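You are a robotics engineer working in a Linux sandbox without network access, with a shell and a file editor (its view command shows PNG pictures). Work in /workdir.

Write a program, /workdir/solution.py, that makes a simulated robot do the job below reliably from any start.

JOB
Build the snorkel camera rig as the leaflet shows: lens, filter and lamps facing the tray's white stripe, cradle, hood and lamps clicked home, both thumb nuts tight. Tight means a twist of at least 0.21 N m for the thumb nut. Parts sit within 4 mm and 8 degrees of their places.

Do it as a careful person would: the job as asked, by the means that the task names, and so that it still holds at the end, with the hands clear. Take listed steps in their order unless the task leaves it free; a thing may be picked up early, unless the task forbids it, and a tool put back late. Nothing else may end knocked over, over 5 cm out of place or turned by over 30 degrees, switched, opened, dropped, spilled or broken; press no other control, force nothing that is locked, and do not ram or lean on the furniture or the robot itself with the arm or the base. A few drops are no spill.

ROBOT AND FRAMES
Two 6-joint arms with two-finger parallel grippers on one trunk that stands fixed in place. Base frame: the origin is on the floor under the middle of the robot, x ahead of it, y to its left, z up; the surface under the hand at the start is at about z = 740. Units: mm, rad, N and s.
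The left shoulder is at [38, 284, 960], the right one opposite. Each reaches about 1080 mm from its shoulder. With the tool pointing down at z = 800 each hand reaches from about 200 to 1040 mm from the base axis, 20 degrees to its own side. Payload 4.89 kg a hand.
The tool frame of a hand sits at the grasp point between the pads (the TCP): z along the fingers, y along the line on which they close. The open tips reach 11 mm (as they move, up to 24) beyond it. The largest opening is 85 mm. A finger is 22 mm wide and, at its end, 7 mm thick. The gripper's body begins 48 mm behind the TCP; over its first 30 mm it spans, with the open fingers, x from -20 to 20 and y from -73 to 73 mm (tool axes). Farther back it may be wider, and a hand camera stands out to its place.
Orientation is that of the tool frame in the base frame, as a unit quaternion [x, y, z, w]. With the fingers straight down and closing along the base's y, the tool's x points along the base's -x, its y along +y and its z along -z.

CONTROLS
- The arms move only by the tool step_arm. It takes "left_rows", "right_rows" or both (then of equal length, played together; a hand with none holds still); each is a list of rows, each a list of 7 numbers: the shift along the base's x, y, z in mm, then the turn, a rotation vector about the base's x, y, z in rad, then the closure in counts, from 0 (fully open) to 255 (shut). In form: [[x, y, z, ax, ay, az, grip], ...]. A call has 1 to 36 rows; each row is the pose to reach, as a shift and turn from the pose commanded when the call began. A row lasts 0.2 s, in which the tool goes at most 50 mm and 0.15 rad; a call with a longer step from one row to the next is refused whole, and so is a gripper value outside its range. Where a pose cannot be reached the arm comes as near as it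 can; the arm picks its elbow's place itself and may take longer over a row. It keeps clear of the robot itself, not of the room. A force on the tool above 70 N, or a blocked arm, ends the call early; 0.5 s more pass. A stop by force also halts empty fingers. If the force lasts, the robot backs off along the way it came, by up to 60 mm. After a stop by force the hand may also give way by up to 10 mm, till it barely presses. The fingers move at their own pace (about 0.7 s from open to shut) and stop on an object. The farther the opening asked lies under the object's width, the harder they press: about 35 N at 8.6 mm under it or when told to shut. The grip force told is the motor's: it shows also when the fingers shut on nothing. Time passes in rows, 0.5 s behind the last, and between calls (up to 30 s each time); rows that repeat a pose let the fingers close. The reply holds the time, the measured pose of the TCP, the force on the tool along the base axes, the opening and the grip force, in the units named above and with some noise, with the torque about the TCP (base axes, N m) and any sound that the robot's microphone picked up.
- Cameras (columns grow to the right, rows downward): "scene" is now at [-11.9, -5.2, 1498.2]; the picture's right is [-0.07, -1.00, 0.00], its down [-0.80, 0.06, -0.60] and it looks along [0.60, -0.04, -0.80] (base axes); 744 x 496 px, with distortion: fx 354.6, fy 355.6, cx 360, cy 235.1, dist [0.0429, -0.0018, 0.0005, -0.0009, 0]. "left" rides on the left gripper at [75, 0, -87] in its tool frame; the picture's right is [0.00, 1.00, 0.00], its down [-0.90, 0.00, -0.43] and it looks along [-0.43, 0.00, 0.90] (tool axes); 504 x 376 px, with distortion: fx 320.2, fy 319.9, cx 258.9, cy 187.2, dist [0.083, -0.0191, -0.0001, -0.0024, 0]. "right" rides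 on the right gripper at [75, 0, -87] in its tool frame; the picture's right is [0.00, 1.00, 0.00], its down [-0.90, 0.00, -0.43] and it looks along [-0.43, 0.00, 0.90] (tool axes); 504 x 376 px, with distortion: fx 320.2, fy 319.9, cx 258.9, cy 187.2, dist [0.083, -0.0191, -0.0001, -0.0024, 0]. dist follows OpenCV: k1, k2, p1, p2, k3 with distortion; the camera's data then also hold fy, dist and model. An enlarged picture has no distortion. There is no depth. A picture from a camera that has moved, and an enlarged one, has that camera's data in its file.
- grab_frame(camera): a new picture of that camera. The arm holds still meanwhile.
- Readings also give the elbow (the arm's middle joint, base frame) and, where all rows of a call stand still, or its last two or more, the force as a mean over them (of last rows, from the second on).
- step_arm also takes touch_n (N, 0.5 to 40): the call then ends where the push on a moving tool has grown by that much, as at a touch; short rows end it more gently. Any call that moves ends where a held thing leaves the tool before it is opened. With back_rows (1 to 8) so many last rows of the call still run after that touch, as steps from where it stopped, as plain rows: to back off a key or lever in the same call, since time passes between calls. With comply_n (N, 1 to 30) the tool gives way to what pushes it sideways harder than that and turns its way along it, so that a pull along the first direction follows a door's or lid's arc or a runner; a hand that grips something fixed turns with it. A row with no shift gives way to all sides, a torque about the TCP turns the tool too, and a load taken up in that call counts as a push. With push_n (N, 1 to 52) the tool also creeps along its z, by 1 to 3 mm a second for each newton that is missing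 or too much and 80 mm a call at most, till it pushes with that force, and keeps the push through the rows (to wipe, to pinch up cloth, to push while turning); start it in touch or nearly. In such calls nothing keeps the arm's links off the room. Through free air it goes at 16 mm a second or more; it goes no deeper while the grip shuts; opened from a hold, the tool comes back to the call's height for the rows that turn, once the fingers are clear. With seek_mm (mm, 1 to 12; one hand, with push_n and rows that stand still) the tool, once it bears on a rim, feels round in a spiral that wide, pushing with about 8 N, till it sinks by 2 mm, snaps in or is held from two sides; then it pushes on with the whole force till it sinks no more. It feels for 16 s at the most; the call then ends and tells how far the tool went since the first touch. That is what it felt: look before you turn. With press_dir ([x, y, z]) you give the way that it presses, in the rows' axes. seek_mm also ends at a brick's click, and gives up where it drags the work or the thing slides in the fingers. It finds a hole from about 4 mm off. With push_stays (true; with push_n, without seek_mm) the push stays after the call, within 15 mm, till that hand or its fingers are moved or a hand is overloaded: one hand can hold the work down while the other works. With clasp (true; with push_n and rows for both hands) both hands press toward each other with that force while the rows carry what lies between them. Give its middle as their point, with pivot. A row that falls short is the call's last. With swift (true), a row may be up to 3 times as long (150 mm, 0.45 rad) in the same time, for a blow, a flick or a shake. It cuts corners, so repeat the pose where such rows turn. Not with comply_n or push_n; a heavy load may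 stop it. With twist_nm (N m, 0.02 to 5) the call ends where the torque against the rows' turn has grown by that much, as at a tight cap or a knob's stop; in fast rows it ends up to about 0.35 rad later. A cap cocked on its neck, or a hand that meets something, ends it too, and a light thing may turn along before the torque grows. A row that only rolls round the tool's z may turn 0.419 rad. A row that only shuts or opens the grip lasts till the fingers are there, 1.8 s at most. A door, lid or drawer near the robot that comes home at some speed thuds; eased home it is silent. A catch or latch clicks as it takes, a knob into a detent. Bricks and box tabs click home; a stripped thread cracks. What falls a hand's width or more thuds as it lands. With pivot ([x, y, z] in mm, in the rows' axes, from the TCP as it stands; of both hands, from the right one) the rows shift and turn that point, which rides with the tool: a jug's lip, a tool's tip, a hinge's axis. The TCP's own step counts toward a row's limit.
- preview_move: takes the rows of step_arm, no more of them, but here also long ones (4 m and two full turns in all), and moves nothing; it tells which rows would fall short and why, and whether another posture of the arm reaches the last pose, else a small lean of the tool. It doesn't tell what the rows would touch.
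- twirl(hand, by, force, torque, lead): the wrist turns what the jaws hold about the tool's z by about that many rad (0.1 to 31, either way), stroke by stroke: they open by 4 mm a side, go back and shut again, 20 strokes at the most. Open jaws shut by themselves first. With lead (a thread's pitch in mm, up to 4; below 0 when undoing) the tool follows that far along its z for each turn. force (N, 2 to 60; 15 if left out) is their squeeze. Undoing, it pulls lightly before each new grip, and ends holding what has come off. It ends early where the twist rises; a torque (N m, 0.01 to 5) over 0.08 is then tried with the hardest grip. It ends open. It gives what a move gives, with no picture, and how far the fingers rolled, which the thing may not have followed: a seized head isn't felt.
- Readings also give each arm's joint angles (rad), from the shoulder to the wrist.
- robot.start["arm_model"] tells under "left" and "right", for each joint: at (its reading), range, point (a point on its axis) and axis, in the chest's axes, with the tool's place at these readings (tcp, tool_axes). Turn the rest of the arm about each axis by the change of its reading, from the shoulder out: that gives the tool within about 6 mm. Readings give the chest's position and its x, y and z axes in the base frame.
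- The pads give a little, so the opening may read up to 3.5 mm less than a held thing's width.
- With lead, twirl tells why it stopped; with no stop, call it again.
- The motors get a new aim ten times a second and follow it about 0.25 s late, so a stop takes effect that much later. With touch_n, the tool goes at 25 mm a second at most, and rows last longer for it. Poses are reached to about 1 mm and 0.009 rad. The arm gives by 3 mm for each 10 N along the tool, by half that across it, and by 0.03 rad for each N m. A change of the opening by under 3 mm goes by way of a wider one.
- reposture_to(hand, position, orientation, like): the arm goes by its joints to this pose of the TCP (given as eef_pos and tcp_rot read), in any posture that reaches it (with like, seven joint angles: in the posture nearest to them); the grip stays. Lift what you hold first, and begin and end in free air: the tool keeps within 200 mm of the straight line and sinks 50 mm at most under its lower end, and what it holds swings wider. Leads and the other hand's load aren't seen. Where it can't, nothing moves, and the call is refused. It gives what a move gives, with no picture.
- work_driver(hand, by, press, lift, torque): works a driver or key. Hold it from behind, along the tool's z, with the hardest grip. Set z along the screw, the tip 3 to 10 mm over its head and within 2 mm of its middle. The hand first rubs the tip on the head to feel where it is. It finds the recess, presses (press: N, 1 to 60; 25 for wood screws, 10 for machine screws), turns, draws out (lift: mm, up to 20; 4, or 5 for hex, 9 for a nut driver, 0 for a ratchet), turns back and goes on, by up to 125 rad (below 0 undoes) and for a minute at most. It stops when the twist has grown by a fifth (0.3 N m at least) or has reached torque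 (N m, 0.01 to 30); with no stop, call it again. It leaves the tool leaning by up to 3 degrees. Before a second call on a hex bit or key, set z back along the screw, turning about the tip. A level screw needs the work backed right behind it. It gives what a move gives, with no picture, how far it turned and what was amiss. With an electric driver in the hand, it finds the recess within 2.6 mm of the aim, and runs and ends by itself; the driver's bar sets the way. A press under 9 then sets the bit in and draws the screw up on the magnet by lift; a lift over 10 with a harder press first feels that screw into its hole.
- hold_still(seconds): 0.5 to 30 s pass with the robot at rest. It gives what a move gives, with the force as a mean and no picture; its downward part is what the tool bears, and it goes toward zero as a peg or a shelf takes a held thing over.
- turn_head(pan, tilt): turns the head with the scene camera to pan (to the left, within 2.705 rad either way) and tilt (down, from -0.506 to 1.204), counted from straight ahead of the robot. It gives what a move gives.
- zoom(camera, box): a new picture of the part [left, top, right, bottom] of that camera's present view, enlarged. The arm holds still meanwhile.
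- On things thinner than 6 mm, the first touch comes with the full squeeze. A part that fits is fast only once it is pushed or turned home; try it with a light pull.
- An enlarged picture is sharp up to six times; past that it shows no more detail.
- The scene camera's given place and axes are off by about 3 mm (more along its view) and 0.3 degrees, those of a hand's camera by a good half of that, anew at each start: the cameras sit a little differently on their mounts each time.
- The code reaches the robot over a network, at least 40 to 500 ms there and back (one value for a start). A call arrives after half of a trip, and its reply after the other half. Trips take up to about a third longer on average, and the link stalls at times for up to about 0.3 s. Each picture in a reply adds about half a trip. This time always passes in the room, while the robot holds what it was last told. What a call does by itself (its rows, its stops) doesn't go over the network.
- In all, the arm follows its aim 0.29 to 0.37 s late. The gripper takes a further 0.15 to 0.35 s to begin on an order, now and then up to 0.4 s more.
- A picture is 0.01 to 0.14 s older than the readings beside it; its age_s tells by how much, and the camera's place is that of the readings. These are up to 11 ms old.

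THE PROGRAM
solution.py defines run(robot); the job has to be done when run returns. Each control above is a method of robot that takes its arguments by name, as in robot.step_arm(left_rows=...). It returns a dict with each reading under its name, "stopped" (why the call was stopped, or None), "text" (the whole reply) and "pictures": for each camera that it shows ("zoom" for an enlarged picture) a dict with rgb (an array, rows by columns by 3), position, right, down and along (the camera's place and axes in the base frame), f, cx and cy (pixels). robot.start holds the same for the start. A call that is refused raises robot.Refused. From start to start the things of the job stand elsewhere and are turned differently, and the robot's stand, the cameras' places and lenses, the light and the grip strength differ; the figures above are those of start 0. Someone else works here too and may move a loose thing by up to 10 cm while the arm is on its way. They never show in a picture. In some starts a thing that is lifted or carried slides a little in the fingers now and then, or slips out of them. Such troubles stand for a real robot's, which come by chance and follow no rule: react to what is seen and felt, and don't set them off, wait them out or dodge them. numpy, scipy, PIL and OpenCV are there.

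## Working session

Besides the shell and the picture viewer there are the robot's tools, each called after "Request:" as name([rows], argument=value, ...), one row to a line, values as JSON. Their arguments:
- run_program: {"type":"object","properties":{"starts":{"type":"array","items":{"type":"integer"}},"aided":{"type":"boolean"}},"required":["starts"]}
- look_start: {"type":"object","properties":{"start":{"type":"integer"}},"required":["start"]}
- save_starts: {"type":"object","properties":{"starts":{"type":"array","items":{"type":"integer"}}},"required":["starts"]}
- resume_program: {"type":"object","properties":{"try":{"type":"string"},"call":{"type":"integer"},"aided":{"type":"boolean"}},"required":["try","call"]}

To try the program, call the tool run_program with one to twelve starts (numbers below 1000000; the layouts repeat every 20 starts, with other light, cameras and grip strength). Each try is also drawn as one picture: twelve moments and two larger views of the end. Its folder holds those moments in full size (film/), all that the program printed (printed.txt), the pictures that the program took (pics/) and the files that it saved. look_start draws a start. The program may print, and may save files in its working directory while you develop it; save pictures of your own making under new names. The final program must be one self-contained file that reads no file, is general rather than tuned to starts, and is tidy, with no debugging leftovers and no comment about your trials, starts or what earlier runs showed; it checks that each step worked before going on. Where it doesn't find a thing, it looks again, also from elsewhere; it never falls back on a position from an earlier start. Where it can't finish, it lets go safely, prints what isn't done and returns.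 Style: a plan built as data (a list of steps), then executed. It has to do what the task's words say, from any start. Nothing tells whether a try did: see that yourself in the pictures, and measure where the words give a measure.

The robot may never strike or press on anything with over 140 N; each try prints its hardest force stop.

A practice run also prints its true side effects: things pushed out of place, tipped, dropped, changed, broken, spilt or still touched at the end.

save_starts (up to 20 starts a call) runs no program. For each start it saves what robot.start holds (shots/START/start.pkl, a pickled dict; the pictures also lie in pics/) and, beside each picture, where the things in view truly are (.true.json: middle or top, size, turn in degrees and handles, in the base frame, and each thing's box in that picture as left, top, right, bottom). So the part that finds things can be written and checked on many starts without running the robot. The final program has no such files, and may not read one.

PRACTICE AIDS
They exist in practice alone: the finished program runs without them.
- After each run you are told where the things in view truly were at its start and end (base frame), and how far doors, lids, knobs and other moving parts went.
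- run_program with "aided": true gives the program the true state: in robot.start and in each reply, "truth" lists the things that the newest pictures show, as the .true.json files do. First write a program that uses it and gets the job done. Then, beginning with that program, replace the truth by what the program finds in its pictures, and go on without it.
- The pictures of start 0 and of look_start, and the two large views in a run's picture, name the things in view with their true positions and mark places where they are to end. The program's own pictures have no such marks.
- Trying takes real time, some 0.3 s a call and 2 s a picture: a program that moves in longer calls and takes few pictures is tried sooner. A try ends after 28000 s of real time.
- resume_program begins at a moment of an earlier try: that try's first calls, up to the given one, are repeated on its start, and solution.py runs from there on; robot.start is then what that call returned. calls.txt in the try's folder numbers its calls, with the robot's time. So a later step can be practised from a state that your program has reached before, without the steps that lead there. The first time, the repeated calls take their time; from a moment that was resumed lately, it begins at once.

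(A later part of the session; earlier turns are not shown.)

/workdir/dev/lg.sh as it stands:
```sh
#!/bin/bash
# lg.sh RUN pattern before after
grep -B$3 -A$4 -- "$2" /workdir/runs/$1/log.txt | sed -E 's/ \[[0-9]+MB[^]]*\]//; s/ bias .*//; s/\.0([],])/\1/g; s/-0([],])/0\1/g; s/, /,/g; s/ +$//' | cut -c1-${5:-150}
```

```bash
cd /workdir && cat src/70_work.py src/75_build.py src/80_plan.py
```

```text
# ----------------------------------------------------------------------------
# Handling the parts
# ----------------------------------------------------------------------------

RUN_UP = 8.0    # how far behind a part the fingers come down to push it


@dataclass
class Choice:
    effort: float
    hand: Hand = None
    grasp: Grasp = None
    place: np.ndarray = None    # the part's pose, of those that are the same to it, that the grasp refers to


def least(choices):
    return min(choices, key=lambda choice: choice.effort, default=Choice(np.inf))


def direct(picks, puts):
    """The best of the picks whose hand and grasp also serve for putting the part down."""
    return least(replace(picks[key], effort=picks[key].effort + puts[key].effort) for key in picks if key in puts)


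class Handler:
    """Picks parts up, carries them and sets them down."""

    def __init__(self, robot):
        self.link, self.world = Link(robot), World()
        self.hands = [Hand(self.link, self.world, side) for side in SIDES]
        self.sight = Sight(self.link, self.world, self.hands)
        self.attempts = Counter()   # how often each hand and grasp were used in vain

    def reaches(self, part, place, rise=0.0, seating=False):
        """For each hand and grasp, the handiest way to work at the part when it has this pose."""
        choices = {}
        for hand in self.hands:
            space = Space(hand.side, self.world, part)
            for grasp in GRASPS[part.kind]:
                if grasp.seats or not seating:
                    openings = (grasp.parting, grasp.width) if seating else (grasp.opening,)
                    effort, turned = handiest(space, part.kind, [place], inverse(grasp.tool), rise, openings)
                    if effort < np.inf:
                        choices[hand, grasp] = Choice(effort + grasp.cost + max(self.attempts[hand, grasp] - 1, 0), hand, grasp, turned)
        return choices

    def approach(self, hand, part, goal):
        if hand.move(goal, 10, touch_n=7) and hand.place[2, 3] > goal[2, 3] + 3:
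            raise Trouble(f"the fingers met something on their way down to the {part.kind}")

    def pick(self, part, choice):
        """Closes a hand on a part."""
        hand, grasp = choice.hand, choice.grasp
        self.attempts[hand, grasp] += 1
        load = (part.shape, inverse(grasp.tool))
        part.put(choice.place, part.carrier)
        space = Space(hand.side, self.world, part)
        goal = part.place @ grasp.tool
        roomy = [opening for opening in grasp.opening + np.array([4, 10]) if opening <= 85 and space.room(goal, opening) > 3]
        hand.opening = max(roomy, default=grasp.opening)
        above = space.hover(goal, 0, grasp.opening, load)
        self.sight.make_way(hand)
        hand.travel(self.sight.outlook(hand, part.carrier or part, above))
        self.sight.locate_part(hand, part)
        goal = part.place @ grasp.tool
        if (norm(part.place[:3, 3] - choice.place[:3, 3]) > 20
                or Space(hand.side, self.world, part).effort(goal, 0, [grasp.opening], load) == np.inf):
            raise Trouble(f"the {part.kind} has moved")

        depth = part.shape.top(part.place) - self.world.level - space.height(goal, hand.opening)
        near = shifted(goal, (depth + 8) * way_out(goal))
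        hand.travel(shifted(near, (above[2, 3] - near[2, 3]) * Z))
        self.approach(hand, part, near)
        self.sight.confirm(hand, part.carrier or part)
        goal = part.place @ grasp.tool
        self.approach(hand, part, goal)
        hand.follow([goal])
        hand.grip(0)
        if not grasp.narrowest < hand.width < grasp.opening - 3:
            hand.grip(max(hand.width + 8, grasp.parting))
            raise Trouble(f"the fingers did not close on the {part.kind}")
        # The pads centre the part between them and square it up.
        off = inverse(hand.place) @ goal
        part.put(hand.place @ pose(off[:3, 3] * (1, 0, 1), turn_between(np.eye(4), off) * Y) @ load[1], hand)
        hand.grasp = grasp

    def lift(self, hand):
        """Lifts the held part clear of the things that it is on; lets go of it if they hold it fast."""
        part = hand.held
        if hand.space.gap(part.shape, part.place) < 3:
            hand.straighten()
            if hand.tug(hand.headway(9)):
                self.let_go(hand, part.place)
                part.upset = True
                part.question()
                hand.rise(30)
                raise Trouble(f"the {part.kind} is caught")
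        hand.rise()

    def bring(self, hand, places, rise):
        """Carries the held part to a hover over the handiest of these poses; gives that pose, and whether the hold showed."""
        part = hand.held
        hand.rise()
        for _ in range(3):
            held, space = part.local, hand.space
            effort, place = handiest(space, part.kind, places, held, rise, [hand.grasp.parting])
            if effort == np.inf:
                raise Trouble(f"the {hand.side} hand can't put the {part.kind} there")
            hand.travel(space.hover(place @ inverse(held), rise, *hand.bulk))
            shown = self.sight.measure_hold(hand)
            if distance_moved(part.shape, held, part.local) < 5:
                break
        return place, shown

    def lower(self, hand, place, rims):
        """Lowers the held part towards a pose until it bears on something other than a rim."""
        part, goal, seat = hand.held, place @ inverse(hand.held.local), place[2, 3]
        rims = [self.world.level + rim for rim in rims]
        hand.go(shifted(goal, (hand.place[2, 3] - goal[2, 3]) * Z))
        ends = [rim + above for rim in rims for above in (7, 3)] + [seat - 4]
        self.link.snapped, checked = False, np.inf
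        while True:
            heights = [part.place[2, 3]]
            end = max([end for end in ends if end < heights[0] - 2.5], default=seat - 4)
            while heights[-1] > end:
                slow = any(-8 < heights[-1] - rim < 7 for rim in rims + [seat])
                heights.append(max(heights[-1] - (2 if slow else 5), end))
            poses = [shifted(goal, (height - seat) * Z) for height in heights[1:]]
            if not hand.follow(poses, touch_n=5) and end > seat and part.place[2, 3] < heights[0] - 1:
                continue
            height = part.place[2, 3]
            caught = [rim for rim in rims if abs(rim - height) < 2.3]
            stalled, checked = height > checked - 2, height
            if self.link.snapped or height < seat + 1.5 or (stalled and not caught):
                return
            if caught and (stalled or part.kind in ROUND):  # a second touch would tilt a ring in the fingers
                rims.remove(caught[0])
                hand.press(6, seek_mm=2.5)
                if not seat + 1.5 < part.place[2, 3] < caught[0] - 2.3:
                    return
            goal = shifted(goal, (part.place - place)[:3, 3] * (1, 1, 0))

    def thread(self, hand, place, rims):
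        """The same for the bar: it is stirred as it sinks past each rim, so that both holes find their posts."""
        bar, near_hole = hand.held, pose(POST_X * X)

        def tool(height, beat=0, radius=0.0):
            circle = radius * (np.cos(beat * np.pi / 7) * X + np.sin(beat * np.pi / 7) * Y)
            stir = pose(circle, 0.014 * np.sin(beat * np.pi / 3) * Z)
            return shifted(place, (height - place[2, 3]) * Z) @ near_hole @ stir @ inverse(bar.local @ near_hole)

        def leverage():
            return hand.feel()[1] @ place[:3, 1]

        hand.go(tool(bar.place[2, 3]))
        unborne = leverage()
        for rim, beats in zip(self.world.level + np.array(rims), (36, 72)):
            hand.go(tool(rim + 4), 4)
            heights = enumerate(np.linspace(rim + 2, rim - 4.5, beats), 1)
            hand.follow([tool(height, beat, 1.7 * min((beats - beat) / 4, 1)) for beat, height in heights])
            hand.move(tool(rim - 9), 1.5, touch_n=5)
            if bar.place[2, 3] > rim - 2.3 or abs(leverage() - unborne) > 0.25:
                raise Trouble("an end of the bar bears on its post")
        self.lower(hand, shifted(place, (bar.place - place)[:3, 3] * (1, 1, 0)), [])

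    def let_go(self, hand, place, carrier=None):
        part = hand.held
        part.put(place, carrier)
        part.doubt, part.upset = 0 if carrier else Thing.doubt, not carrier and place[2, 2] < 0.99
        hand.grip(hand.grasp.parting)

    def set_down(self, hand, places, carrier=None):
        """Sets the held part down in one of these poses, on the table or in the stand."""
        place, _ = self.bring(hand, places, 0)
        self.lower(hand, place, [carrier.shape.high[2]] if carrier else [])
        self.let_go(hand, place, carrier)
        hand.rise(30)

    def put_away(self, hand):
        """Sets the held part down as near to upright as its hold allows."""
        part, stand = hand.held, self.world.stand
        self.lift(hand)
        if part.kind == "filter" and self.sight.face(hand, stand.place[:3, 3], 220, Posture(hand.side, hand.place).swing):
            with suppress(Trouble):
                self.sight.locate(hand, stand)
        for places, carrier in self.world.rests(part, self.world.level + hand.space.height(hand.place, *hand.bulk)):
            if handiest(hand.space, part.kind, places, part.local, 0, [hand.grasp.parting])[0] < np.inf:
                self.set_down(hand, places, carrier)
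                part.question()
                return
        raise Trouble(f"there is no place for the {part.kind}")

    def relay(self, part, picks, seatings):
        """Moves a part to where it can be picked up for its seat; tells whether there is such a place."""
        options, (places, carrier) = [], next(self.world.rests(part))
        for place in places:
            there = self.reaches(part, place)
            pick = direct(picks, there)
            options.append((pick.effort + direct(there, seatings).effort, pick, place))
        effort, pick, place = min(options, key=lambda option: option[0], default=(np.inf, None, None))
        if effort < np.inf:
            self.pick(part, pick)
            self.set_down(pick.hand, [place], carrier)
        return effort < np.inf

    def makeshift_picks(self, part, place):
        """The ways to pick up a part that lies anyhow, the best first."""
        picks, grasps = [], makeshift_grasps(part.kind, place)
        for hand in self.hands:
            space = Space(hand.side, self.world, part)
            for grasp in grasps:
                effort = space.effort(place @ grasp.tool, 0, [grasp.opening], (part.shape, inverse(grasp.tool)))
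                if effort < np.inf:
                    picks.append(Choice(effort + grasp.cost, hand, grasp, place))
        return sorted(picks, key=lambda pick: pick.effort)

    def salvage(self, part):
        """Picks a part up as it lies and sets it down in the open, as near to upright as can be; tells whether it could."""
        picks = self.makeshift_picks(part, part.place)
        spaces = {hand: Space(hand.side, self.world, part) for hand in self.hands}
        # After attempts in vain, chance has a say, so that the same one is not made over and over.
        chance = np.random.default_rng(self.attempts[part]).random(len(picks)) * self.attempts[part] / 2
        for places, _ in self.world.rests(part):
            options = []
            for pick, luck in zip(picks, chance):
                grasp = pick.grasp
                effort, _ = handiest(spaces[pick.hand], part.kind, places, inverse(grasp.tool), 0, [grasp.parting, grasp.width])
                if effort < np.inf:
                    options.append(replace(pick, effort=pick.effort + effort + luck))
                if len(options) == 8:
                    break
            if options:
                self.attempts[part] += 1
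                self.pick(part, least(options))
                self.put_away(least(options).hand)
                return True
        return False

    def pushers(self, part, way):
        """Poses of shut fingers just behind a part that is to be pushed this way, low enough not to tip it."""
        shape, place, fingers = part.shape, part.place, jaws(0)
        middle, bottom, top = apply(place, shape.middle), shape.bottom(place), shape.top(place)
        behind = ((middle - apply(place, shape.corners)) @ way).max()
        heights = [height for height in (2.5, 17, 21) if height < min(top - bottom - 4, behind + 3)] or [1.0]
        for height, turn, tilt in itertools.product(heights, ALL_ROUND[::6], (0, 0.35, -0.35, 0.65)):
            T = tool_pose((0, 0, 0), np.arctan2(way[1], way[0]) + turn, tilt)
            T = shifted(T, middle - apply(T, fingertip(0) * Z))
            T = shifted(T, (bottom + height - fingers.bottom(T)) * Z)
            points = apply(T, fingers.points)
            ahead = (points - middle) @ way
            if ahead[points[:, 2] < top + 3].max() < ahead[points[:, 2] < bottom + behind + 12].max(initial=-np.inf) + 1:
                yield shifted(T, -(ahead[points[:, 2] < top + 3].max() + behind + RUN_UP) * way)

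    def shove(self, part):
        """Pushes a part along one of its axes to where it can be picked up; tells whether it could."""
        shape, place, options = part.shape, part.place, []
        spaces = {hand: Space(hand.side, self.world, part) for hand in self.hands}
        gap = partial(spaces[self.hands[0]].gap, shape)
        for axis in np.vstack([place[:3, :3].T, -place[:3, :3].T]):
            way = unit(axis * (1, 1, 0))
            starts = [(spaces[hand].effort(T, 0, [0], None) + 3 * (1 + T[2, 2]), hand, T)
                      for T in (self.pushers(part, way) if abs(axis[2]) < 0.5 else []) for hand in self.hands]
            for distance in range(20, 201, 20):
                there = shifted(place, distance * way)
                starts = [(effort, hand, T) for effort, hand, T in starts
                          if effort < np.inf and spaces[hand].room(shifted(T, (distance + RUN_UP) * way), 0) > 0.3]
                if not starts or gap(there) < min(gap(place), 3) - 1.5 or self.world.inland(apply(there, shape.corners)).min() < 10:
                    break
                there_effort = least(self.makeshift_picks(part, there)).effort + distance / 150
                options += [(effort + there_effort, hand, T, distance, way) for effort, hand, T in starts]
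                if there_effort < 2.5:
                    break
        effort, hand, start, distance, way = min(options, key=lambda option: option[0], default=[np.inf] * 5)
        if effort < np.inf:
            part.question()
            self.sight.make_way(hand)
            hand.grip(0)
            hand.travel(hand.space.hover(start, 0, 0))
            self.approach(hand, part, start)
            hand.move(shifted(start, (distance + RUN_UP) * way), 5, touch_n=12)
            part.put(shifted(place, max((hand.place - start)[:3, 3] @ way - RUN_UP, 0) * way))
            part.question()
            hand.go(shifted(hand.place, -RUN_UP * way))
            hand.rise()
        return effort < np.inf
# ----------------------------------------------------------------------------
# Building
# ----------------------------------------------------------------------------

OVER_RIM = 28.0     # how far over its first rim a part is brought before it is lined up
BY_RELAY = 25.0     # the effort that is counted for setting a part down on the way
# The squeeze (N) and the torque (N m) of each go at a nut. All are over the 0.21 N m that count as tight.
TWIRLS = ((15, 0.3), (15, 0.3), (20, 0.3), (25, 0.3), (30, 0.28), (35, 0.26), (35, 0.25), (35, 0.25))


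@dataclass(frozen=True)
class Step:
    kind: str
    seats: tuple    # in the tray's frame; every part faces the same way as the tray
    rims: tuple     # heights at which the part may catch on its way down
    finish: str     # "rest", "slide", "click" or "screw"
    holder: str = ""        # the mounted part that has the seat, if it has play on the tray
    descent: str = "lower"  # or "thread"

    def rise(self, seat):
        return self.rims[0] - seat[2] + OVER_RIM


class Builder(Handler):
    """Carries out the steps of a plan."""

    # The ways to finish: each tells whether the held part, lowered towards this pose, is home.

    def rest(self, hand, place):
        if 2 < hand.held.place[2, 3] - place[2, 3] < 7:
            hand.press(8)
        return abs(hand.held.place[2, 3] - place[2, 3]) < 4

    def slide(self, hand, place):
        """A part that is well down its post goes the rest of the way by itself."""
        return self.rest(hand, place) or hand.held.place[2, 3] < place[2, 3] + 20

    def click(self, hand, place):
        """Even after a click the part is pressed, so that the hand does not pull at it as it opens."""
        for force in (8, 14, 20):
            if hand.held.place[2, 3] < place[2, 3] + 17:
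                hand.press(force)
            if self.link.snapped:
                return True
        return self.rest(hand, place) and hand.tug()

    def screw(self, hand, place):
        nut = hand.held
        if nut.place[2, 3] > place[2, 3] + 12:
            return False
        if nut.place[2, 3] < place[2, 3] + 3.5 and not hand.tug():
            nut.put(nut.shape.turned(nut.place, np.pi * X), hand)
            raise Trouble("the nut slides over the thread this way up")
        hand.press(4)
        on_axis = shifted(place, (nut.place[2, 3] - place[2, 3]) * Z) @ hand.grasp.tool
        self.let_go(hand, nut.place, self.world.tray)
        hand.centre(on_axis, 0.4)
        for squeeze, torque in TWIRLS:
            stopped = self.link.call("twirl", hand=hand.side, by=22, force=squeeze, torque=torque, lead=1.0)["stopped"]
            hand.opening = max(hand.width, hand.grasp.parting)
            if stopped and "torque" in stopped:
                return True
        raise Stuck("a nut does not get tight")

    def restore_clicks(self, hand):
        """Presses on the part that has just been let go, while a click is undone."""
        for force in (8, 14, 20, 20):
            if self.link.undone:
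                print("a click has popped open")
                hand.grip(0)
                hand.press(force)
                hand.grip(hand.grasp.parting)

    def finish(self, hand, step, place, local):
        """Brings the held part home, lets go and sees that it is seated; False if it is still in the hand."""
        part, tray = hand.held, self.world.tray
        if not getattr(self, step.finish)(hand, place):
            self.lift(hand)
            return False
        if hand.held:
            self.let_go(hand, part.place, tray)
        part.local = local
        self.restore_clicks(hand)
        hand.rise(30)
        if not self.sight.is_seated(hand, part):
            part.put(part.place)
            part.upset = True
            part.question()
            raise Trouble(f"the {part.kind} doesn't show at its seat")
        if self.link.undone:
            raise Stuck("a click has popped open and has not taken again")
        self.attempts.clear()
        self.world.caution = 1.0
        return True

    def seat(self, hand, step, seat):
        """Carries the held part to its seat and mounts it there."""
        tray = self.world.tray
        holder = next((thing for thing in self.world.carried_by(tray) if thing.kind == step.holder), None)
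        for attempt in range(3):
            place, shown = self.bring(hand, [tray.place @ pose(seat)], step.rise(seat))
            if not shown:
                raise Trouble(f"the {step.kind} doesn't show in the {hand.side} hand")
            local, seen = inverse(tray.place) @ place, self.sight.aim(hand, holder)
            if seen is None and attempt:    # the held part hides the tray, which has only just been found anew
                seen = tray.place
            if seen is not None:
                getattr(self, step.descent)(hand, seen @ local, step.rims)
                if self.finish(hand, step, seen @ local, local):
                    return
            self.sight.measure_tray(hand)
        raise Trouble(f"the {step.kind} does not go onto its seat")

    def seatings(self, part, step, seat):
        return self.reaches(part, self.world.tray.place @ pose(seat), step.rise(seat), True)

    def free_seats(self, step):
        taken = [part.local[:3, 3] for part in self.world.carried_by(self.world.tray) if part.kind == step.kind]
        return [seat for seat in step.seats if all(norm(seat - place) > 20 for place in taken)]

    def resume(self, part, step):
        """Takes hold of a part that lies on its seat, or nearly, and mounts it; tells whether it lay so."""
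        local = inverse(self.world.tray.place) @ part.place
        turns = SAME.get(part.kind, (0, np.pi) if part.kind in SLOTS else (0,))
        for seat in self.free_seats(step):
            off = apply(local, part.shape.middle) - part.shape.middle - seat
            if norm(off[:2]) < 4 and off[2] < 12 and local[2, 2] > 0.98 and abs(wrap(heading(local) + turns)).min() < 0.14:
                choice = least(self.seatings(part, step, seat).values())
                if choice.hand:
                    self.link.snapped = False
                    self.pick(part, replace(choice, place=shifted(choice.place, max(off[2], 0) * Z)))
                    if not self.finish(choice.hand, step, choice.place, inverse(self.world.tray.place) @ choice.place):
                        self.seat(choice.hand, step, seat)
                    return True
        return False

    def choose(self, step):
        """Which part goes to which seat next, with the ways to pick it up and those to seat it."""
        parts, seats = self.world.loose(step.kind), self.free_seats(step)
        picks = {part: self.reaches(part, part.place) for part in parts}
        seatings = {seat: self.seatings(parts[0], step, seat) for seat in seats}
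        efforts = {(part, seat): direct(picks[part], seatings[seat]).effort for part in parts for seat in seats}
        pairs = min((list(zip(order, seats)) for order in itertools.permutations(parts)),
                    key=lambda pairs: sum(min(efforts[pair], BY_RELAY) for pair in pairs))
        part, seat = min(pairs, key=efforts.get)
        return part, seat, picks[part], seatings[seat]

    def work_free(self, part):
        """Moves a part that has no way to its seat as it lies; tells whether it could."""
        return not part.carrier and (self.salvage(part) or (self.world.caution <= 0 and self.shove(part)))

    def advance(self, step):
        """Mounts one part of this step or brings one nearer to that; tells whether there was a way."""
        for part in self.world.loose(step.kind):
            if part.leads or part.place is None:
                self.sight.find_part(part, [self.world.tray.place @ pose(seat) for seat in self.free_seats(step)])
            if part.upset:
                return self.resume(part, step) or self.work_free(part)
            if part.kind not in SAME and not part.carrier and not part.studied:
                self.sight.study(part)
        part, seat, picks, seatings = self.choose(step)
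        choice = direct(picks, seatings)
        if choice.effort > BY_RELAY:
            return self.relay(part, picks, seatings) if picks else self.work_free(part)
        self.pick(part, choice)
        self.seat(choice.hand, step, seat)
        return True

    def prepare(self):
        self.sight.calibrate(self.sight.survey())

    def free(self, hand):
        if hand.held:
            self.put_away(hand)
        hand.rise()

    def recover(self):
        """Gets the hands empty and clear, and finds everything anew."""
        for hand in self.hands:
            self.free(hand)
        self.sight.survey()
        self.sight.measure_tray(self.sight.nearer_hand(self.world.tray.place))

    def do(self, step):
        troubles = 0
        for _ in range(24):
            if not self.free_seats(step) or troubles > 5 or self.world.caution < -1:
                break
            try:
                for part in self.world.loose(step.kind) if troubles > 1 else []:
                    part.question()
                if troubles:
                    self.recover()
                if not self.advance(step):
                    self.world.caution -= 1
                troubles = 0
            except Trouble as trouble:
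                print(f"{step.kind}: {trouble}")
                troubles += 1
        if self.free_seats(step):
            raise Stuck(f"found no way to mount the {step.kind}")

    def withdraw(self):
        for hand in self.hands:
            with suppress(Trouble):
                self.free(hand)
            with suppress(Trouble):
                hand.park()
# ----------------------------------------------------------------------------
# The plan, in the leaflet's order
# ----------------------------------------------------------------------------

def on_posts(kind, height, finish="slide"):
    return Step(kind, tuple((x, 0, height) for x in both(POST_X)), tuple(rim for rim in POST_RIMS if rim > height), finish)


POST_RIMS = (POST_TOP, 136.0)   # the post's end, and the shoulder under its thread
PLAN = [
    Step("cradle", ((0, 0, DECK),), (18.6,), "click"),
    Step("camera", ((-6.5, 0, 24),), (38,), "rest"),
    Step("insert", ((32.3, 0, 24),), (38,), "rest"),
    Step("hood", ((0, 0, 24),), (66, 38), "click"),
    Step("filter", ((RAIL_X, -26.4, 29.8),), (72.7, 66), "rest", holder="hood"),
    on_posts("weight", DECK),
    on_posts("grip", 26),
    Step("bar", ((0, 0, 98),), POST_RIMS, "slide", descent="thread"),
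    on_posts("float", 108),
    on_posts("nut", 136, "screw"),
    on_posts("lamp", 155, "click"),
]


def run(robot):
    builder, left = Builder(robot), list(PLAN)
    try:
        builder.prepare()
        while left:
            builder.do(left[0])
            print("done:", left.pop(0).kind)
    except Exception as trouble:
        print(f"stopped: {trouble}. Not done: {', '.join(step.kind for step in left)}")
    finally:
        builder.withdraw()
```

```bash
cd /workdir && grep '??' runs/044_start189/log.txt | cut -c1-220 | sort | uniq -c | sort -rn | head; grep -n -m1 -B12 -A3 '??' runs/044_start189/log.txt | cut -c1-200; grep '###' runs/044_start174/log.txt; grep 'rolled' runs/044_start174/log.txt | cut -c1-250
```

```text
    166    ?? ['hardest press of base, trunk or arm so far: 56 N']
      2    ?? ['hardest press of base, trunk or arm so far: 56 N', 'fingers rolled: 18.326', 'strokes: 7']
      2    ?? ['hardest press of base, trunk or arm so far: 56 N', 'fingers rolled: 15.708', 'strokes: 6']
      1    ?? ['the right forearm leant on something, up to 56 N', 'hardest press of base, trunk or arm so far: 56 N']
      1    ?? ['the right forearm leant on something, up to 12 N', 'hardest press of base, trunk or arm so far: 56 N']
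      1    ?? ['hardest press of base, trunk or arm so far: 56 N', 'fingers rolled: 4.049', 'strokes: 4']
      1    ?? ['hardest press of base, trunk or arm so far: 56 N', 'fingers rolled: 3.962', 'strokes: 4']
386-     settle ['grip'] d [3.29, -1.37, 0.53] [-0.0, -0.012, 0.062] share 0.45 s 5
387-     settle ['grip'] d [-2.83, 2.93, 0.55] [0.005, -0.007, 0.071] share 0.64 s 5
388-     settle ['grip'] d [-0.02, -0.68, 0.42] [0.003, -0.004, -0.002] share 0.75 s 0.4
389-> aim right [324MB cpu 32]
390-  215 look aim bias [0.7, 0.2, 0.8]
391-     settle ['tray'] d [-0.61, -0.7, -0.13] [0.0, 0.0, -0.002] share 0.70 s 0.6
392-  216 431s r n2 [522.4, 118.2, 1005.1] F [1.0, -0.0, -1.0] w 29.0 grip@[117.05, -0.15, 193.26]   
393-  217 433s r n5 [521.7, 119.3, 982.6] F [-0.0, 0.0, -0.0] w 29.0 grip@[117.18, 0.45, 170.73] {'touch_n': 5}  
394-  218 434s r n2 [521.5, 118.1, 979.8] F [0.0, 0.0, -0.0] w 29.0 grip@[116.71, 0.54, 167.98] {'touch_n': 5}  
395-  219 436s r n9 [521.2, 118.3, 976.3] F [0.0, 0.0, 1.0] w 29.0 grip@[116.14, 0.69, 164.42] {'touch_n': 5} TOUCH 
396-  220 448s r n3 [523.8, 118.3, 917.2] F [-2.0, -1.0, 1.0] w 29.0 grip@[116.75, -0.84, 105.24] {'push_n': 6, 'seek_mm': 2.5}  {'the right tool went since the first touch': [2.6, 0.3, -59.2]}
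397-  221 450s r n20 [522.8, 118.6, 883.7] F [0.0, 0.0, -1.0] w 29.0 grip@[116.97, -0.87, 71.83] {'touch_n': 5} TOUCH 
398:   ?? ['the right forearm leant on something, up to 56 N', 'hardest press of base, trunk or arm so far: 56 N']
399-  222 454s r n13 [522.4, 117.5, 839.2] F [-1.0, 1.0, 0.0] w 29.0 grip@[116.54, -1.28, 27.43] {'touch_n': 5} TOUCH 
400-   ?? ['the right forearm leant on something, up to 12 N', 'hardest press of base, trunk or arm so far: 56 N']
401-  223 456s r n3 [522.9, 118.1, 838.5] F [1.0, 1.0, 1.0] w 29.0 grip@[116.72, -0.85, 26.63] {'touch_n': 5} TOUCH 
### done: cradle
### done: camera
### done: insert
### done: hood
### done: filter
### done: weight
### done: grip
### done: bar
### done: float
### done: nut
### done: lamp
   ?? ['fingers rolled: 18.151', 'strokes: 7']
  364 817s r n0 [619.9, -57.1, 905.5] F [-0.0, 0.0, 1.0] w 44.9  {'by': 22, 'force': 15, 'torque': 0.3, 'lead': 1.0}  {'fingers rolled': 18.151, 'strokes': 7}
   ?? ['fingers rolled: 15.882', 'strokes: 6']
  365 882s r n0 [619.4, -57.3, 904.0] F [-0.0, 1.0, 0.0] w 45.1  {'by': 22, 'force': 15, 'torque': 0.3, 'lead': 1.0}  {'fingers rolled': 15.882, 'strokes': 6}
   ?? ['fingers rolled: 12.025', 'strokes: 8']
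  366 957s r n0 [619.1, -57.8, 902.8] F [0.0, 0.0, -0.0] w 43.8  {'by': 22, 'force': 20, 'torque': 0.3, 'lead': 1.0} the twist at the wrist rose to the torque asked for {'fingers rolled': 12.025, 'strokes': 8}
   ?? ['fingers rolled: 18.5', 'strokes: 7']
  393 1068s r n0 [618.8, 178.8, 906.1] F [0.0, 0.0, 0.0] w 43.9  {'by': 22, 'force': 15, 'torque': 0.3, 'lead': 1.0}  {'fingers rolled': 18.5, 'strokes': 7}
   ?? ['fingers rolled: 15.708', 'strokes: 6']
  394 1132s r n0 [619.7, 179.5, 903.1] F [-0.0, 0.0, 0.0] w 43.9  {'by': 22, 'force': 15, 'torque': 0.3, 'lead': 1.0}  {'fingers rolled': 15.708, 'strokes': 6}
   ?? ['fingers rolled: 3.526', 'strokes: 4']
  395 1166s r n0 [619.8, 179.1, 902.6] F [-0.0, 0.0, 1.0] w 43.9  {'by': 22, 'force': 20, 'torque': 0.3, 'lead': 1.0} the twist at the wrist rose to the torque asked for {'fingers rolled': 3.526, 'strokes': 4}
```

```bash
cd /workdir && dev/lg.sh 044_start179 "is caught" 30 14; grep '###' runs/044_start165/log.txt
```

```text
     settle ['float'] d [-3.41,2.28,0.02] [0.003,0.006,-0.008] share 0.37 s 5
     settle ['float'] d [-0.16,-0.25,0.03] [0,0,-0.001] share 0.14 s 0.4
  366 705s l n3 [670,175.6,954.7] F [1,-1,0] w 49.6 float@[-117.77,0.25,191.62]
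> measure_hold left
  367 look measure_hold
     settle ['float'] d [-2.76,-0.91,-0.2] [0.002,0.007,-0.207] share 0.38 s 5
     settle ['float'] d [-1.14,0.93,-0.06] [0.002,0.001,0.039] share 0.36 s 5
     settle ['float'] d [-2.6,1.4,-0.1] [0.003,0.009,-0.059] share 0.33 s 5
     settle ['float'] d [0,-0.09,-0.11] [0,0.001,-0.001] share 0.42 s 0.4
> aim left
  368 look aim
     settle ['tray'] d [0.07,-0.41,0.37] [0,0,0.001] share 0.78 s 0.6
  369 707s l n2 [669.4,175.4,954.6] F [0,0,0] w 49.6 float@[-117.55,-0.47,191.56]
  370 708s l n5 [669,176.2,933.9] F [0,0,0] w 49.6 float@[-118.35,-0.87,170.86] {'touch_n': 5}
  371 710s l n2 [669.2,175.7,930.2] F [0,0,0] w 49.6 float@[-117.83,-0.64,167.16] {'touch_n': 5}
  372 711s l n9 [669.5,175.6,926.8] F [-2,0,0] w 49.6 float@[-117.69,-0.37,163.76] {'touch_n': 5} TOUCH
  373 716s l n3 [669.1,175.1,914.4] F [0,0,1] w 49.6 float@[-116.87,-0.83,151.33] {'push_n': 6,'seek_mm': 2.5} stopped in row 3 (left hand): it sank a
  374 717s l n2 [669,174.9,914.3] F [1,0,1] w 49.6 float@[-116.86,-0.87,151.25] {'touch_n': 5} TOUCH
  375 718s l n2 [668.9,174.8,914.3] F [0,1,2] w 49.6 float@[-116.96,-0.91,151.26] {'touch_n': 5} TOUCH
> lift left
> straighten
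> tug
  376 719s l n20 [668.7,174.6,914.6] F [-1,2,0] w 49.6 float@[-116.89,-1.17,151.57] {'touch_n': 6} TOUCH
  377 721s l n3 [668.7,174.6,914.7] F [-1,0,2] w 49.6 float@[-116.96,-1.17,151.68]
  378 722s l n20 [668.7,174.4,916.1] F [-1,2,3] w 49.6 float@[-116.82,-1.11,153.08] {'touch_n': 6} TOUCH
  379 723s l n3 [668.7,174.5,915.8] F [0,1,3] w 49.6 float@[-116.92,-1.11,152.78]
  380 724s l n1 [668.6,174.6,915.6] F [-1,4,5] w 49.6 float@[-116.86,-1.24,152.57]
     tug True
  381 727s l n1 [668.5,174.7,915.5] F [0,-1,-1] w 60.9
  382 728s l n4 [668.5,174.9,963.3] F [-1,0,0] w 60.9
### float: the float is caught
> recover
> survey
  383 732s l n13 [400.9,598.7,1079.5] F [0,1,0] w 60.9
    [('leaflet',[1003,74,741,-90]),('tray',[668,60,741,-90]),('bar',[668,60,839,90]),('stand',[726,339,741,-119]),('hood',[668,60,765,-90]),('cradle',
> measure_tray left
  389 740s l n14 [609.5,60.5,1001.7] F [0,0,0] w 60.9
  390 look measure_tray
     settle ['tray'] d [0.79,0.36,0] [0,0,0.003] share 0.66 s 3.0
> find_part float
> inspect float
  391 744s l n15 [680.7,220.2,1006.6] F [0,0,0] w 85.1
  392 look inspect
  393 748s l n14 [626,185.6,1006.1] F [0,0,0] w 85.1
  394 look inspect
### done: cradle
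### done: camera
### done: insert
### hood: the hood doesn't show in the left hand
### hood: the hood has moved
### hood: the hood is no longer in the right hand
### done: hood
### done: filter
### done: weight
### done: grip
### bar: the bar is no longer in the right hand
### done: bar
### done: float
### done: nut
### done: lamp
```

```bash
cd /workdir && grep -l "leant" runs/*/log.txt; grep -h "leant" runs/*/log.txt | cut -c1-200 | head -20; ls runs/044_start189 | grep -v pkl; ls runs/044_start189/film; grep -rl "leant\|hardest press" runs/*/*.txt | head -20; sed -n 365,412p runs/044_start189/log.txt | cut -c1-200
```

```text
runs/044_start189/log.txt
   ?? ['the right forearm leant on something, up to 56 N', 'hardest press of base, trunk or arm so far: 56 N']
   ?? ['the right forearm leant on something, up to 12 N', 'hardest press of base, trunk or arm so far: 56 N']
calls.txt
film
film.png
log.txt
pics
printed.txt
solution.py
00_0s.png
01_54s.png
02_92s.png
03_120s.png
04_175s.png
05_250s.png
06_352s.png
07_484s.png
08_672s.png
09_846s.png
10_1060s.png
11_1201s.png
runs/044_start189/log.txt
### done: weight
> pick grip [323MB cpu 32] right tilt -39 effort 1.1 w 29.0
  204 414s r n11 [719.4, -289.0, 895.2] F [-0.0, -1.0, -1.0] w 45.3    
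> locate right grip [323MB cpu 32]
  205 look locate bias [0.7, 0.4, 0.3]
     settle ['grip'] d [-0.01, 0.0, 0.0] [0.0, 0.0, 0.013] share 0.69 s 2.0
    at [724.5, -291.6, 740.1, -1.9]
  206 416s r n2 [717.2, -291.7, 896.8] F [0.0, -1.0, -0.0] w 45.3    
  207 419s r n6 [716.6, -293.0, 843.9] F [0.0, 0.0, -1.0] w 44.6  {'touch_n': 7}  
> confirm right grip [324MB cpu 32]
  208 look confirm bias [0.3, 0.1, 0.5]
     settle ['grip'] d [-0.27, -0.09, 0.0] [0.0, 0.0, 0.003] share 0.78 s 1.0
  209 421s r n4 [716.6, -292.1, 811.2] F [0.0, 0.0, 1.0] w 44.6  {'touch_n': 7}  
  210 422s r n1 [716.5, -292.0, 812.2] F [0.0, -1.0, 1.0] w 45.1    
  211 424s r n1 [716.6, -292.1, 812.3] F [1.0, 1.0, 0.0] w 29.0    
> seat right grip [324MB cpu 32]
  212 426s r n5 [716.0, -292.1, 901.9] F [0.0, -1.0, -0.0] w 29.0 grip@[-197.04, -336.27, 89.62]   
  213 429s r n12 [526.4, 119.7, 1005.2] F [-0.0, 0.0, -0.0] w 29.0 grip@[119.23, -3.4, 192.9]   
> measure_hold right [324MB cpu 32]
  214 look measure_hold bias [0.6, 0.3, 0.8]
     settle ['grip'] d [0.29, -0.73, 0.56] [0.007, -0.007, 0.01] share 0.74 s 5
     settle ['grip'] d [3.29, -1.37, 0.53] [-0.0, -0.012, 0.062] share 0.45 s 5
     settle ['grip'] d [-2.83, 2.93, 0.55] [0.005, -0.007, 0.071] share 0.64 s 5
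     settle ['grip'] d [-0.02, -0.68, 0.42] [0.003, -0.004, -0.002] share 0.75 s 0.4
> aim right [324MB cpu 32]
  215 look aim bias [0.7, 0.2, 0.8]
     settle ['tray'] d [-0.61, -0.7, -0.13] [0.0, 0.0, -0.002] share 0.70 s 0.6
  216 431s r n2 [522.4, 118.2, 1005.1] F [1.0, -0.0, -1.0] w 29.0 grip@[117.05, -0.15, 193.26]   
  217 433s r n5 [521.7, 119.3, 982.6] F [-0.0, 0.0, -0.0] w 29.0 grip@[117.18, 0.45, 170.73] {'touch_n': 5}  
  218 434s r n2 [521.5, 118.1, 979.8] F [0.0, 0.0, -0.0] w 29.0 grip@[116.71, 0.54, 167.98] {'touch_n': 5}  
  219 436s r n9 [521.2, 118.3, 976.3] F [0.0, 0.0, 1.0] w 29.0 grip@[116.14, 0.69, 164.42] {'touch_n': 5} TOUCH 
  220 448s r n3 [523.8, 118.3, 917.2] F [-2.0, -1.0, 1.0] w 29.0 grip@[116.75, -0.84, 105.24] {'push_n': 6, 'seek_mm': 2.5}  {'the right tool went since the first touch': [2.6, 0.3, -59.2]}
  221 450s r n20 [522.8, 118.6, 883.7] F [0.0, 0.0, -1.0] w 29.0 grip@[116.97, -0.87, 71.83] {'touch_n': 5} TOUCH 
   ?? ['the right forearm leant on something, up to 56 N', 'hardest press of base, trunk or arm so far: 56 N']
  222 454s r n13 [522.4, 117.5, 839.2] F [-1.0, 1.0, 0.0] w 29.0 grip@[116.54, -1.28, 27.43] {'touch_n': 5} TOUCH 
   ?? ['the right forearm leant on something, up to 12 N', 'hardest press of base, trunk or arm so far: 56 N']
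  223 456s r n3 [522.9, 118.1, 838.5] F [1.0, 1.0, 1.0] w 29.0 grip@[116.72, -0.85, 26.63] {'touch_n': 5} TOUCH 
   ?? ['hardest press of base, trunk or arm so far: 56 N']
  224 458s r n1 [522.0, 116.9, 838.4] F [0.0, -1.0, -1.0] w 37.6    
   ?? ['hardest press of base, trunk or arm so far: 56 N']
  225 460s r n6 [521.7, 116.7, 947.4] F [-0.0, 0.0, -0.0] w 37.6    
> is_seated right grip [324MB cpu 32]
> measure_tray right [324MB cpu 32]
   ?? ['hardest press of base, trunk or arm so far: 56 N']
  226 462s r n10 [431.5, 35.6, 1004.7] F [-0.0, -0.0, 0.0] w 37.6    
  227 look measure_tray bias [0.3, 0.5, 0.5]
     settle ['tray'] d [0.22, 0.07, 0.0] [0.0, 0.0, 0.001] share 0.71 s 3.0
     settle ['grip'] d [-0.36, -0.88, 0.29] [0.0, 0.0, -0.006] share 0.68 s 1
```

```bash
cd /workdir && cat src/22_arm.py src/21_gripper.py src/50_hand.py
```

```text
SIDES = {"left": 1, "right": -1}
BASES = {side: np.array([60.0, 420 * sign, 960]) for side, sign in SIDES.items()}
UPPER_ARM, FOREARM, WRIST_ROLL = 425.0, 392.0, 3.05


def tool_pose(place, yaw, tilt=0.0):
    """Fingers down, the camera behind them; a tilt under zero takes the camera low and the tips ahead."""
    return pose(place, yaw * Z) @ np.diag([-1.0, 1, -1, 1]) @ pose(turn=tilt * Y)


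def wrist_of(T):
    return apply(T, -242 * Z)


class Posture:
    """How an arm stands for a pose of its tool."""

    def __init__(self, side, T):
        sign, along = SIDES[side], T[:3, 2]
        base, wrist = BASES[side], wrist_of(T)
        out = wrist - base
        self.swing = np.arctan2(out[1], out[0]) + sign * np.arcsin(min(134 / norm(out[:2]), 1))
        ahead, across, _ = pose(turn=self.swing * Z)[:3, :3].T
        link = unit(np.cross(along, across))
        knuckle = wrist - 100 * link
        forward, up = (knuckle - base) @ ahead, knuckle[2] - base[2]
        span = np.hypot(forward, up)
        stoop = np.arctan2(forward, up) - np.arccos(min((UPPER_ARM ** 2 + span ** 2 - FOREARM ** 2) / (2 * UPPER_ARM * span), 1))
        upper, inward = UPPER_ARM * (np.sin(stoop) * ahead + np.cos(stoop) * Z), -sign * across
        elbow, outer = base + 7 * inward + upper, knuckle - 127 * inward
        self.roll = np.arctan2(-T[:3, 0] @ np.cross(link, along), -T[:3, 0] @ link)
        self.spare = min(UPPER_ARM + FOREARM - span - 4, forward - 190, knuckle[0] - 190, sign * knuckle[1] + 330,
                         150 * (WRIST_ROLL - 0.06 - abs(self.roll)))
        self.shoulder = [(base - 170 * Z, base + 30 * Z, 80), (base, base + 138 * inward, 80),
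                         (base + 138 * inward, base + 138 * inward + upper, 75)]
        self.limbs = [(elbow, outer, 55), (outer - 20 * inward, knuckle, 50), (knuckle - 25 * link, wrist, 50),
                      (wrist - 25 * along, wrist + 50 * along, 48)]
# ----------------------------------------------------------------------------
# The robot: a hand in its tool frame, and an arm
# ----------------------------------------------------------------------------

LENS_MOUNT = frame((75, 0, -87.5), Y, unit(np.array([-0.9028, 0, -0.43])), unit(np.array([-0.43, 0, 0.9028])))
LENS_BOX = Solid(apply(LENS_MOUNT, grid(both(19), both(18), (-32, -0.5))), "hand")
BODY = [LENS_BOX, block("hand", (-56, -28), both(19), (-130, -79)), disc("hand", 41, (-205, -100))]


def fingertip(opening):
    """How far the tips reach beyond the TCP at this opening."""
    return np.sqrt(57.15 ** 2 - (opening / 2 - 5.2) ** 2) - 32.6


def pad(opening, side, layers=((0, 1.55), (1.55, 6.67))):
    """The end of one finger, exactly: rubber on a plate, its tip's corners rounded."""
    tip = fingertip(opening)
    rim = [(s * (6.1 + 4.9 * np.cos(a)), tip - 4.9 + 4.9 * np.sin(a)) for s in (-1, 1) for a in np.linspace(0, np.pi / 2, 5)]
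    rim += [(x, tip - 37.6) for x in both(11)]
    return Shape(*[Solid(np.array([(x, side * (opening / 2 + y), z) for x, z in rim for y in layer]), "hand")
                   for layer in layers])


@lru_cache(None)
def jaws(opening):
    inner, tip = opening / 2, fingertip(opening)
    link = [(inner + 2, tip - 38), (inner + 30, tip - 45), (72, 0.37 * (85 - opening) - 98), (8, -95)]
    solids = [block("hand", both(20), both(40), (-100, -48))]
    for s in (-1, 1):
        solids += [*pad(opening, s, [(0, 7.5)]).solids,
                   block("hand", both(9), sorted((s * (inner + 7), s * (inner + 14))), (tip - 42, tip - 7)),
                   Solid(np.array([(x, s * y, z) for x in both(19.5) for y, z in link]), "hand")]
    return Shape(*solids)


@lru_cache(None)
def hand_shape(opening):
    return Shape(*jaws(opening).solids, *BODY)
# ----------------------------------------------------------------------------
# The hands
# ----------------------------------------------------------------------------

class Link:
    """The robot, with its newest readings."""

    def __init__(self, robot):
        self.robot, self.readings = robot, dict(robot.start)
        self.snapped = False    # whether the part in work was heard to click home
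        self.undone = 0         # how many clicks were heard to pop open and not to take again

    def call(self, control, **arguments):
        try:
            reply = getattr(self.robot, control)(**arguments)
        except self.robot.Refused as refusal:
            raise Trouble(f"{control} was refused: {refusal}") from refusal
        self.readings.update(reply)
        for sound in re.findall("snap|pop", str(reply.get("heard", ""))):
            self.snapped = sound == "snap"
            self.undone = max(self.undone - 1, 0) if self.snapped else self.undone + 1
        return reply

    def zoom(self, camera, low, high):
        """An enlarged picture of what the camera sees between these slopes (right and down over along)."""
        lens = self.robot.start["pictures"][camera]
        box = (np.array([low, high]) * lens["f"] + (lens["cx"], lens["cy"])).clip(0, lens["rgb"].shape[1::-1])
        return self.call("zoom", camera=camera, box=[round(edge) for edge in box.flat])["pictures"]["zoom"]


class Hand:
    def __init__(self, link, world, side):
        self.link, self.world, self.side = link, world, side
        self.opening = 85.0         # as last asked
        self.grasp = None
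        self.mount = np.eye(4)      # the camera's true pose in the frame of its told one
        self.offset = np.zeros(3)   # from this arm's idea of the base frame to the one that both share
        self.biases = []            # of the TCP's readings, against the camera's told places
        self.slack = np.zeros(3)    # from the TCP to its commanded place: the joints move in small jumps
        self.stops = 0              # how many readings that is the mean of

    @property
    def reading(self):
        readings = self.link.readings
        return pose(readings[self.side + "_eef_pos"], Rotation.from_quat(readings[self.side + "_tcp_rot"]).as_rotvec())

    @property
    def place(self):
        return shifted(self.reading, self.offset + (np.mean(self.biases[-8:], 0) if self.biases else 0))

    @property
    def width(self):
        return self.link.readings[self.side + "_gripper_width"]

    @property
    def held(self):
        return next(iter(self.world.carried_by(self)), None)

    @property
    def bulk(self):
        """The opening and the load, as a Space takes them."""
        return (self.width, (self.held.shape, self.held.local)) if self.held else (max(self.width, self.opening), None)

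    @property
    def space(self):
        return Space(self.side, self.world, self.held)

    def follow(self, poses, **options):
        """Takes the tool through these poses; tells whether something stopped it."""
        closure = int(np.clip(round(255 * (1 - self.opening / 85)), 0, 255))
        while poses:
            here = shifted(self.place, self.slack)
            count = 36 if all(norm(turn_between(here, T)) < 2.8 for T in poses[:36]) else 18
            now, poses = poses[:count], poses[count:]
            rows = [[*map(float, T[:3, 3] - here[:3, 3]), *map(float, turn_between(here, T)), closure] for T in now]
            stopped = self.link.call("step_arm", **{self.side + "_rows": rows}, **options)["stopped"]
            miss = (now[-1] - self.place)[:3, 3] * (1, 1, 0)
            steady = norm(rows[-1][:3]) < 60 and norm(miss) < 2.5 and "seek_mm" not in options
            self.stops = min(self.stops + 1, 4) if steady else 0
            self.slack = miss * (1 - 1 / max(self.stops, 1))
            self.check_hold()
            if stopped:
                return "left the tool" not in stopped
        return False

    def check_hold(self):
        part = self.held
        if part and self.width < 0.6 * self.grasp.width:
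            part.put(shifted(part.place, (self.world.level - part.place[2, 3]) * Z))
            part.lose()
            self.grip(self.grasp.parting)   # the fingers may have shut on a post
            raise Trouble(f"the {part.kind} is no longer in the {self.side} hand")

    def move(self, goal, step=45.0, rest=0, **options):
        return self.follow(glide(self.side, self.place, goal, step) + [goal] * rest, **options)

    def go(self, goal, step=45.0):
        """A straight move through free air."""
        for _ in range(2):
            if self.move(goal, step, rest=1):
                break
            if norm(self.place[:3, 3] - goal[:3, 3]) < 6 and norm(turn_between(self.place, goal)) < 0.05:
                return
        raise Trouble(f"the {self.side} hand did not get to its goal")

    def travel(self, goal):
        for corner in self.space.route(self.place, goal, *self.bulk):
            self.go(corner)

    def centre(self, goal, tolerance):
        """Repeats a small move until the TCP stands that near to the goal's vertical."""
        for _ in range(8):
            self.stops, self.slack = 0, np.zeros(3)
            self.follow([goal])
            if norm((self.place - goal)[:2, 3]) < tolerance:
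                return

    def stay(self, rows=1, **options):
        return self.follow([shifted(self.place, self.slack)] * rows, **options)

    def grip(self, opening):
        self.opening = opening
        self.stay()

    def feel(self):
        """The force and the torque on the tool at rest."""
        self.stay(3)
        return [np.array(self.link.readings[f"{self.side}_ft_{name}"]) for name in ("force", "torque")]

    def press(self, force, **options):
        """Pushes straight down; with seek_mm it feels round for the way in."""
        self.stay(3 if options else 10, push_n=force, press_dir=[0, 0, -1], **options)

    def tug(self, by=9.0):
        """Pulls the held part up by this much; tells whether it proved fast, and then eases off again."""
        start, checks = self.place, 0
        for _ in range(8):
            height = self.place[2, 3]
            checked = self.move(shifted(start, by * Z), min(by / 9, 2), touch_n=6)
            checks = checks + 1 if checked and self.place[2, 3] < height + 3 else 0
            if self.feel()[0][2] < -5.5 - WEIGHTS.get(self.held.kind, 0) or checks > 1:
                self.move(start, 2)
                return True
            if self.place[2, 3] > start[2, 3] + by - 3:
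                break
        return False

    def straighten(self):
        """Raises the low side of a held part that is a little askew, so that it can't lock on a post."""
        part = self.held
        flat = squared(part.kind, part.place)
        if 0.03 < norm(turn_between(flat, part.place)) < 0.3:
            flat = shifted(flat, (part.shape.top(part.place) - part.shape.top(flat)) * Z)
            self.follow(glide(self.side, self.place, flat @ inverse(part.local), 2, 0.02), touch_n=12)

    def headway(self, least=0.0):
        """How far the hand has to rise before it may travel."""
        space, goal = self.space, shifted(self.place, least * Z)
        while ((space.height(goal, *self.bulk) < CRUISE or space.room(goal, *self.bulk) < CLEAR)
               and Posture(self.side, shifted(goal, 10 * Z)).spare > 0):
            goal = shifted(goal, 10 * Z)
        return goal[2, 3] - self.place[2, 3]

    def rise(self, least=0.0):
        by = self.headway(least)
        if by > 0:
            self.go(shifted(self.place, by * Z), 25)

    def park(self):
        goal = tool_pose((400, 600 * SIDES[self.side], 1080), 0)
        if not np.allclose(self.place, goal, atol=np.array([0.1, 0.1, 0.1, 20])):
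            self.travel(goal)

    def look(self, points=None):
        """A view from the hand's camera: all of it, or the part round these points."""
        low, high = np.array([-1.0, -1.0]), np.array([1.0, 1.0])
        if points is not None:
            local = apply(inverse(self.place @ LENS_MOUNT), points)
            slopes = (local[:, :2] / local[:, 2:].clip(1)).clip((-0.75, -0.57), (0.75, 0.57))
            half = max(*(np.ptp(slopes, axis=0) / 2 + 0.08) / (4, 3), 0.07) * np.array([4, 3])
            low, high = (slopes.min(0) + slopes.max(0)) / 2 + [-half, half]
        view = View(self.link.zoom(self.side, low, high), self.mount)
        self.biases.append((view.told @ inverse(LENS_MOUNT) - self.reading)[:3, 3])
        view.camera = shifted(view.camera, self.offset)
        view.fixtures = [(jaws(round(self.width)), self.place)]
        return view
```

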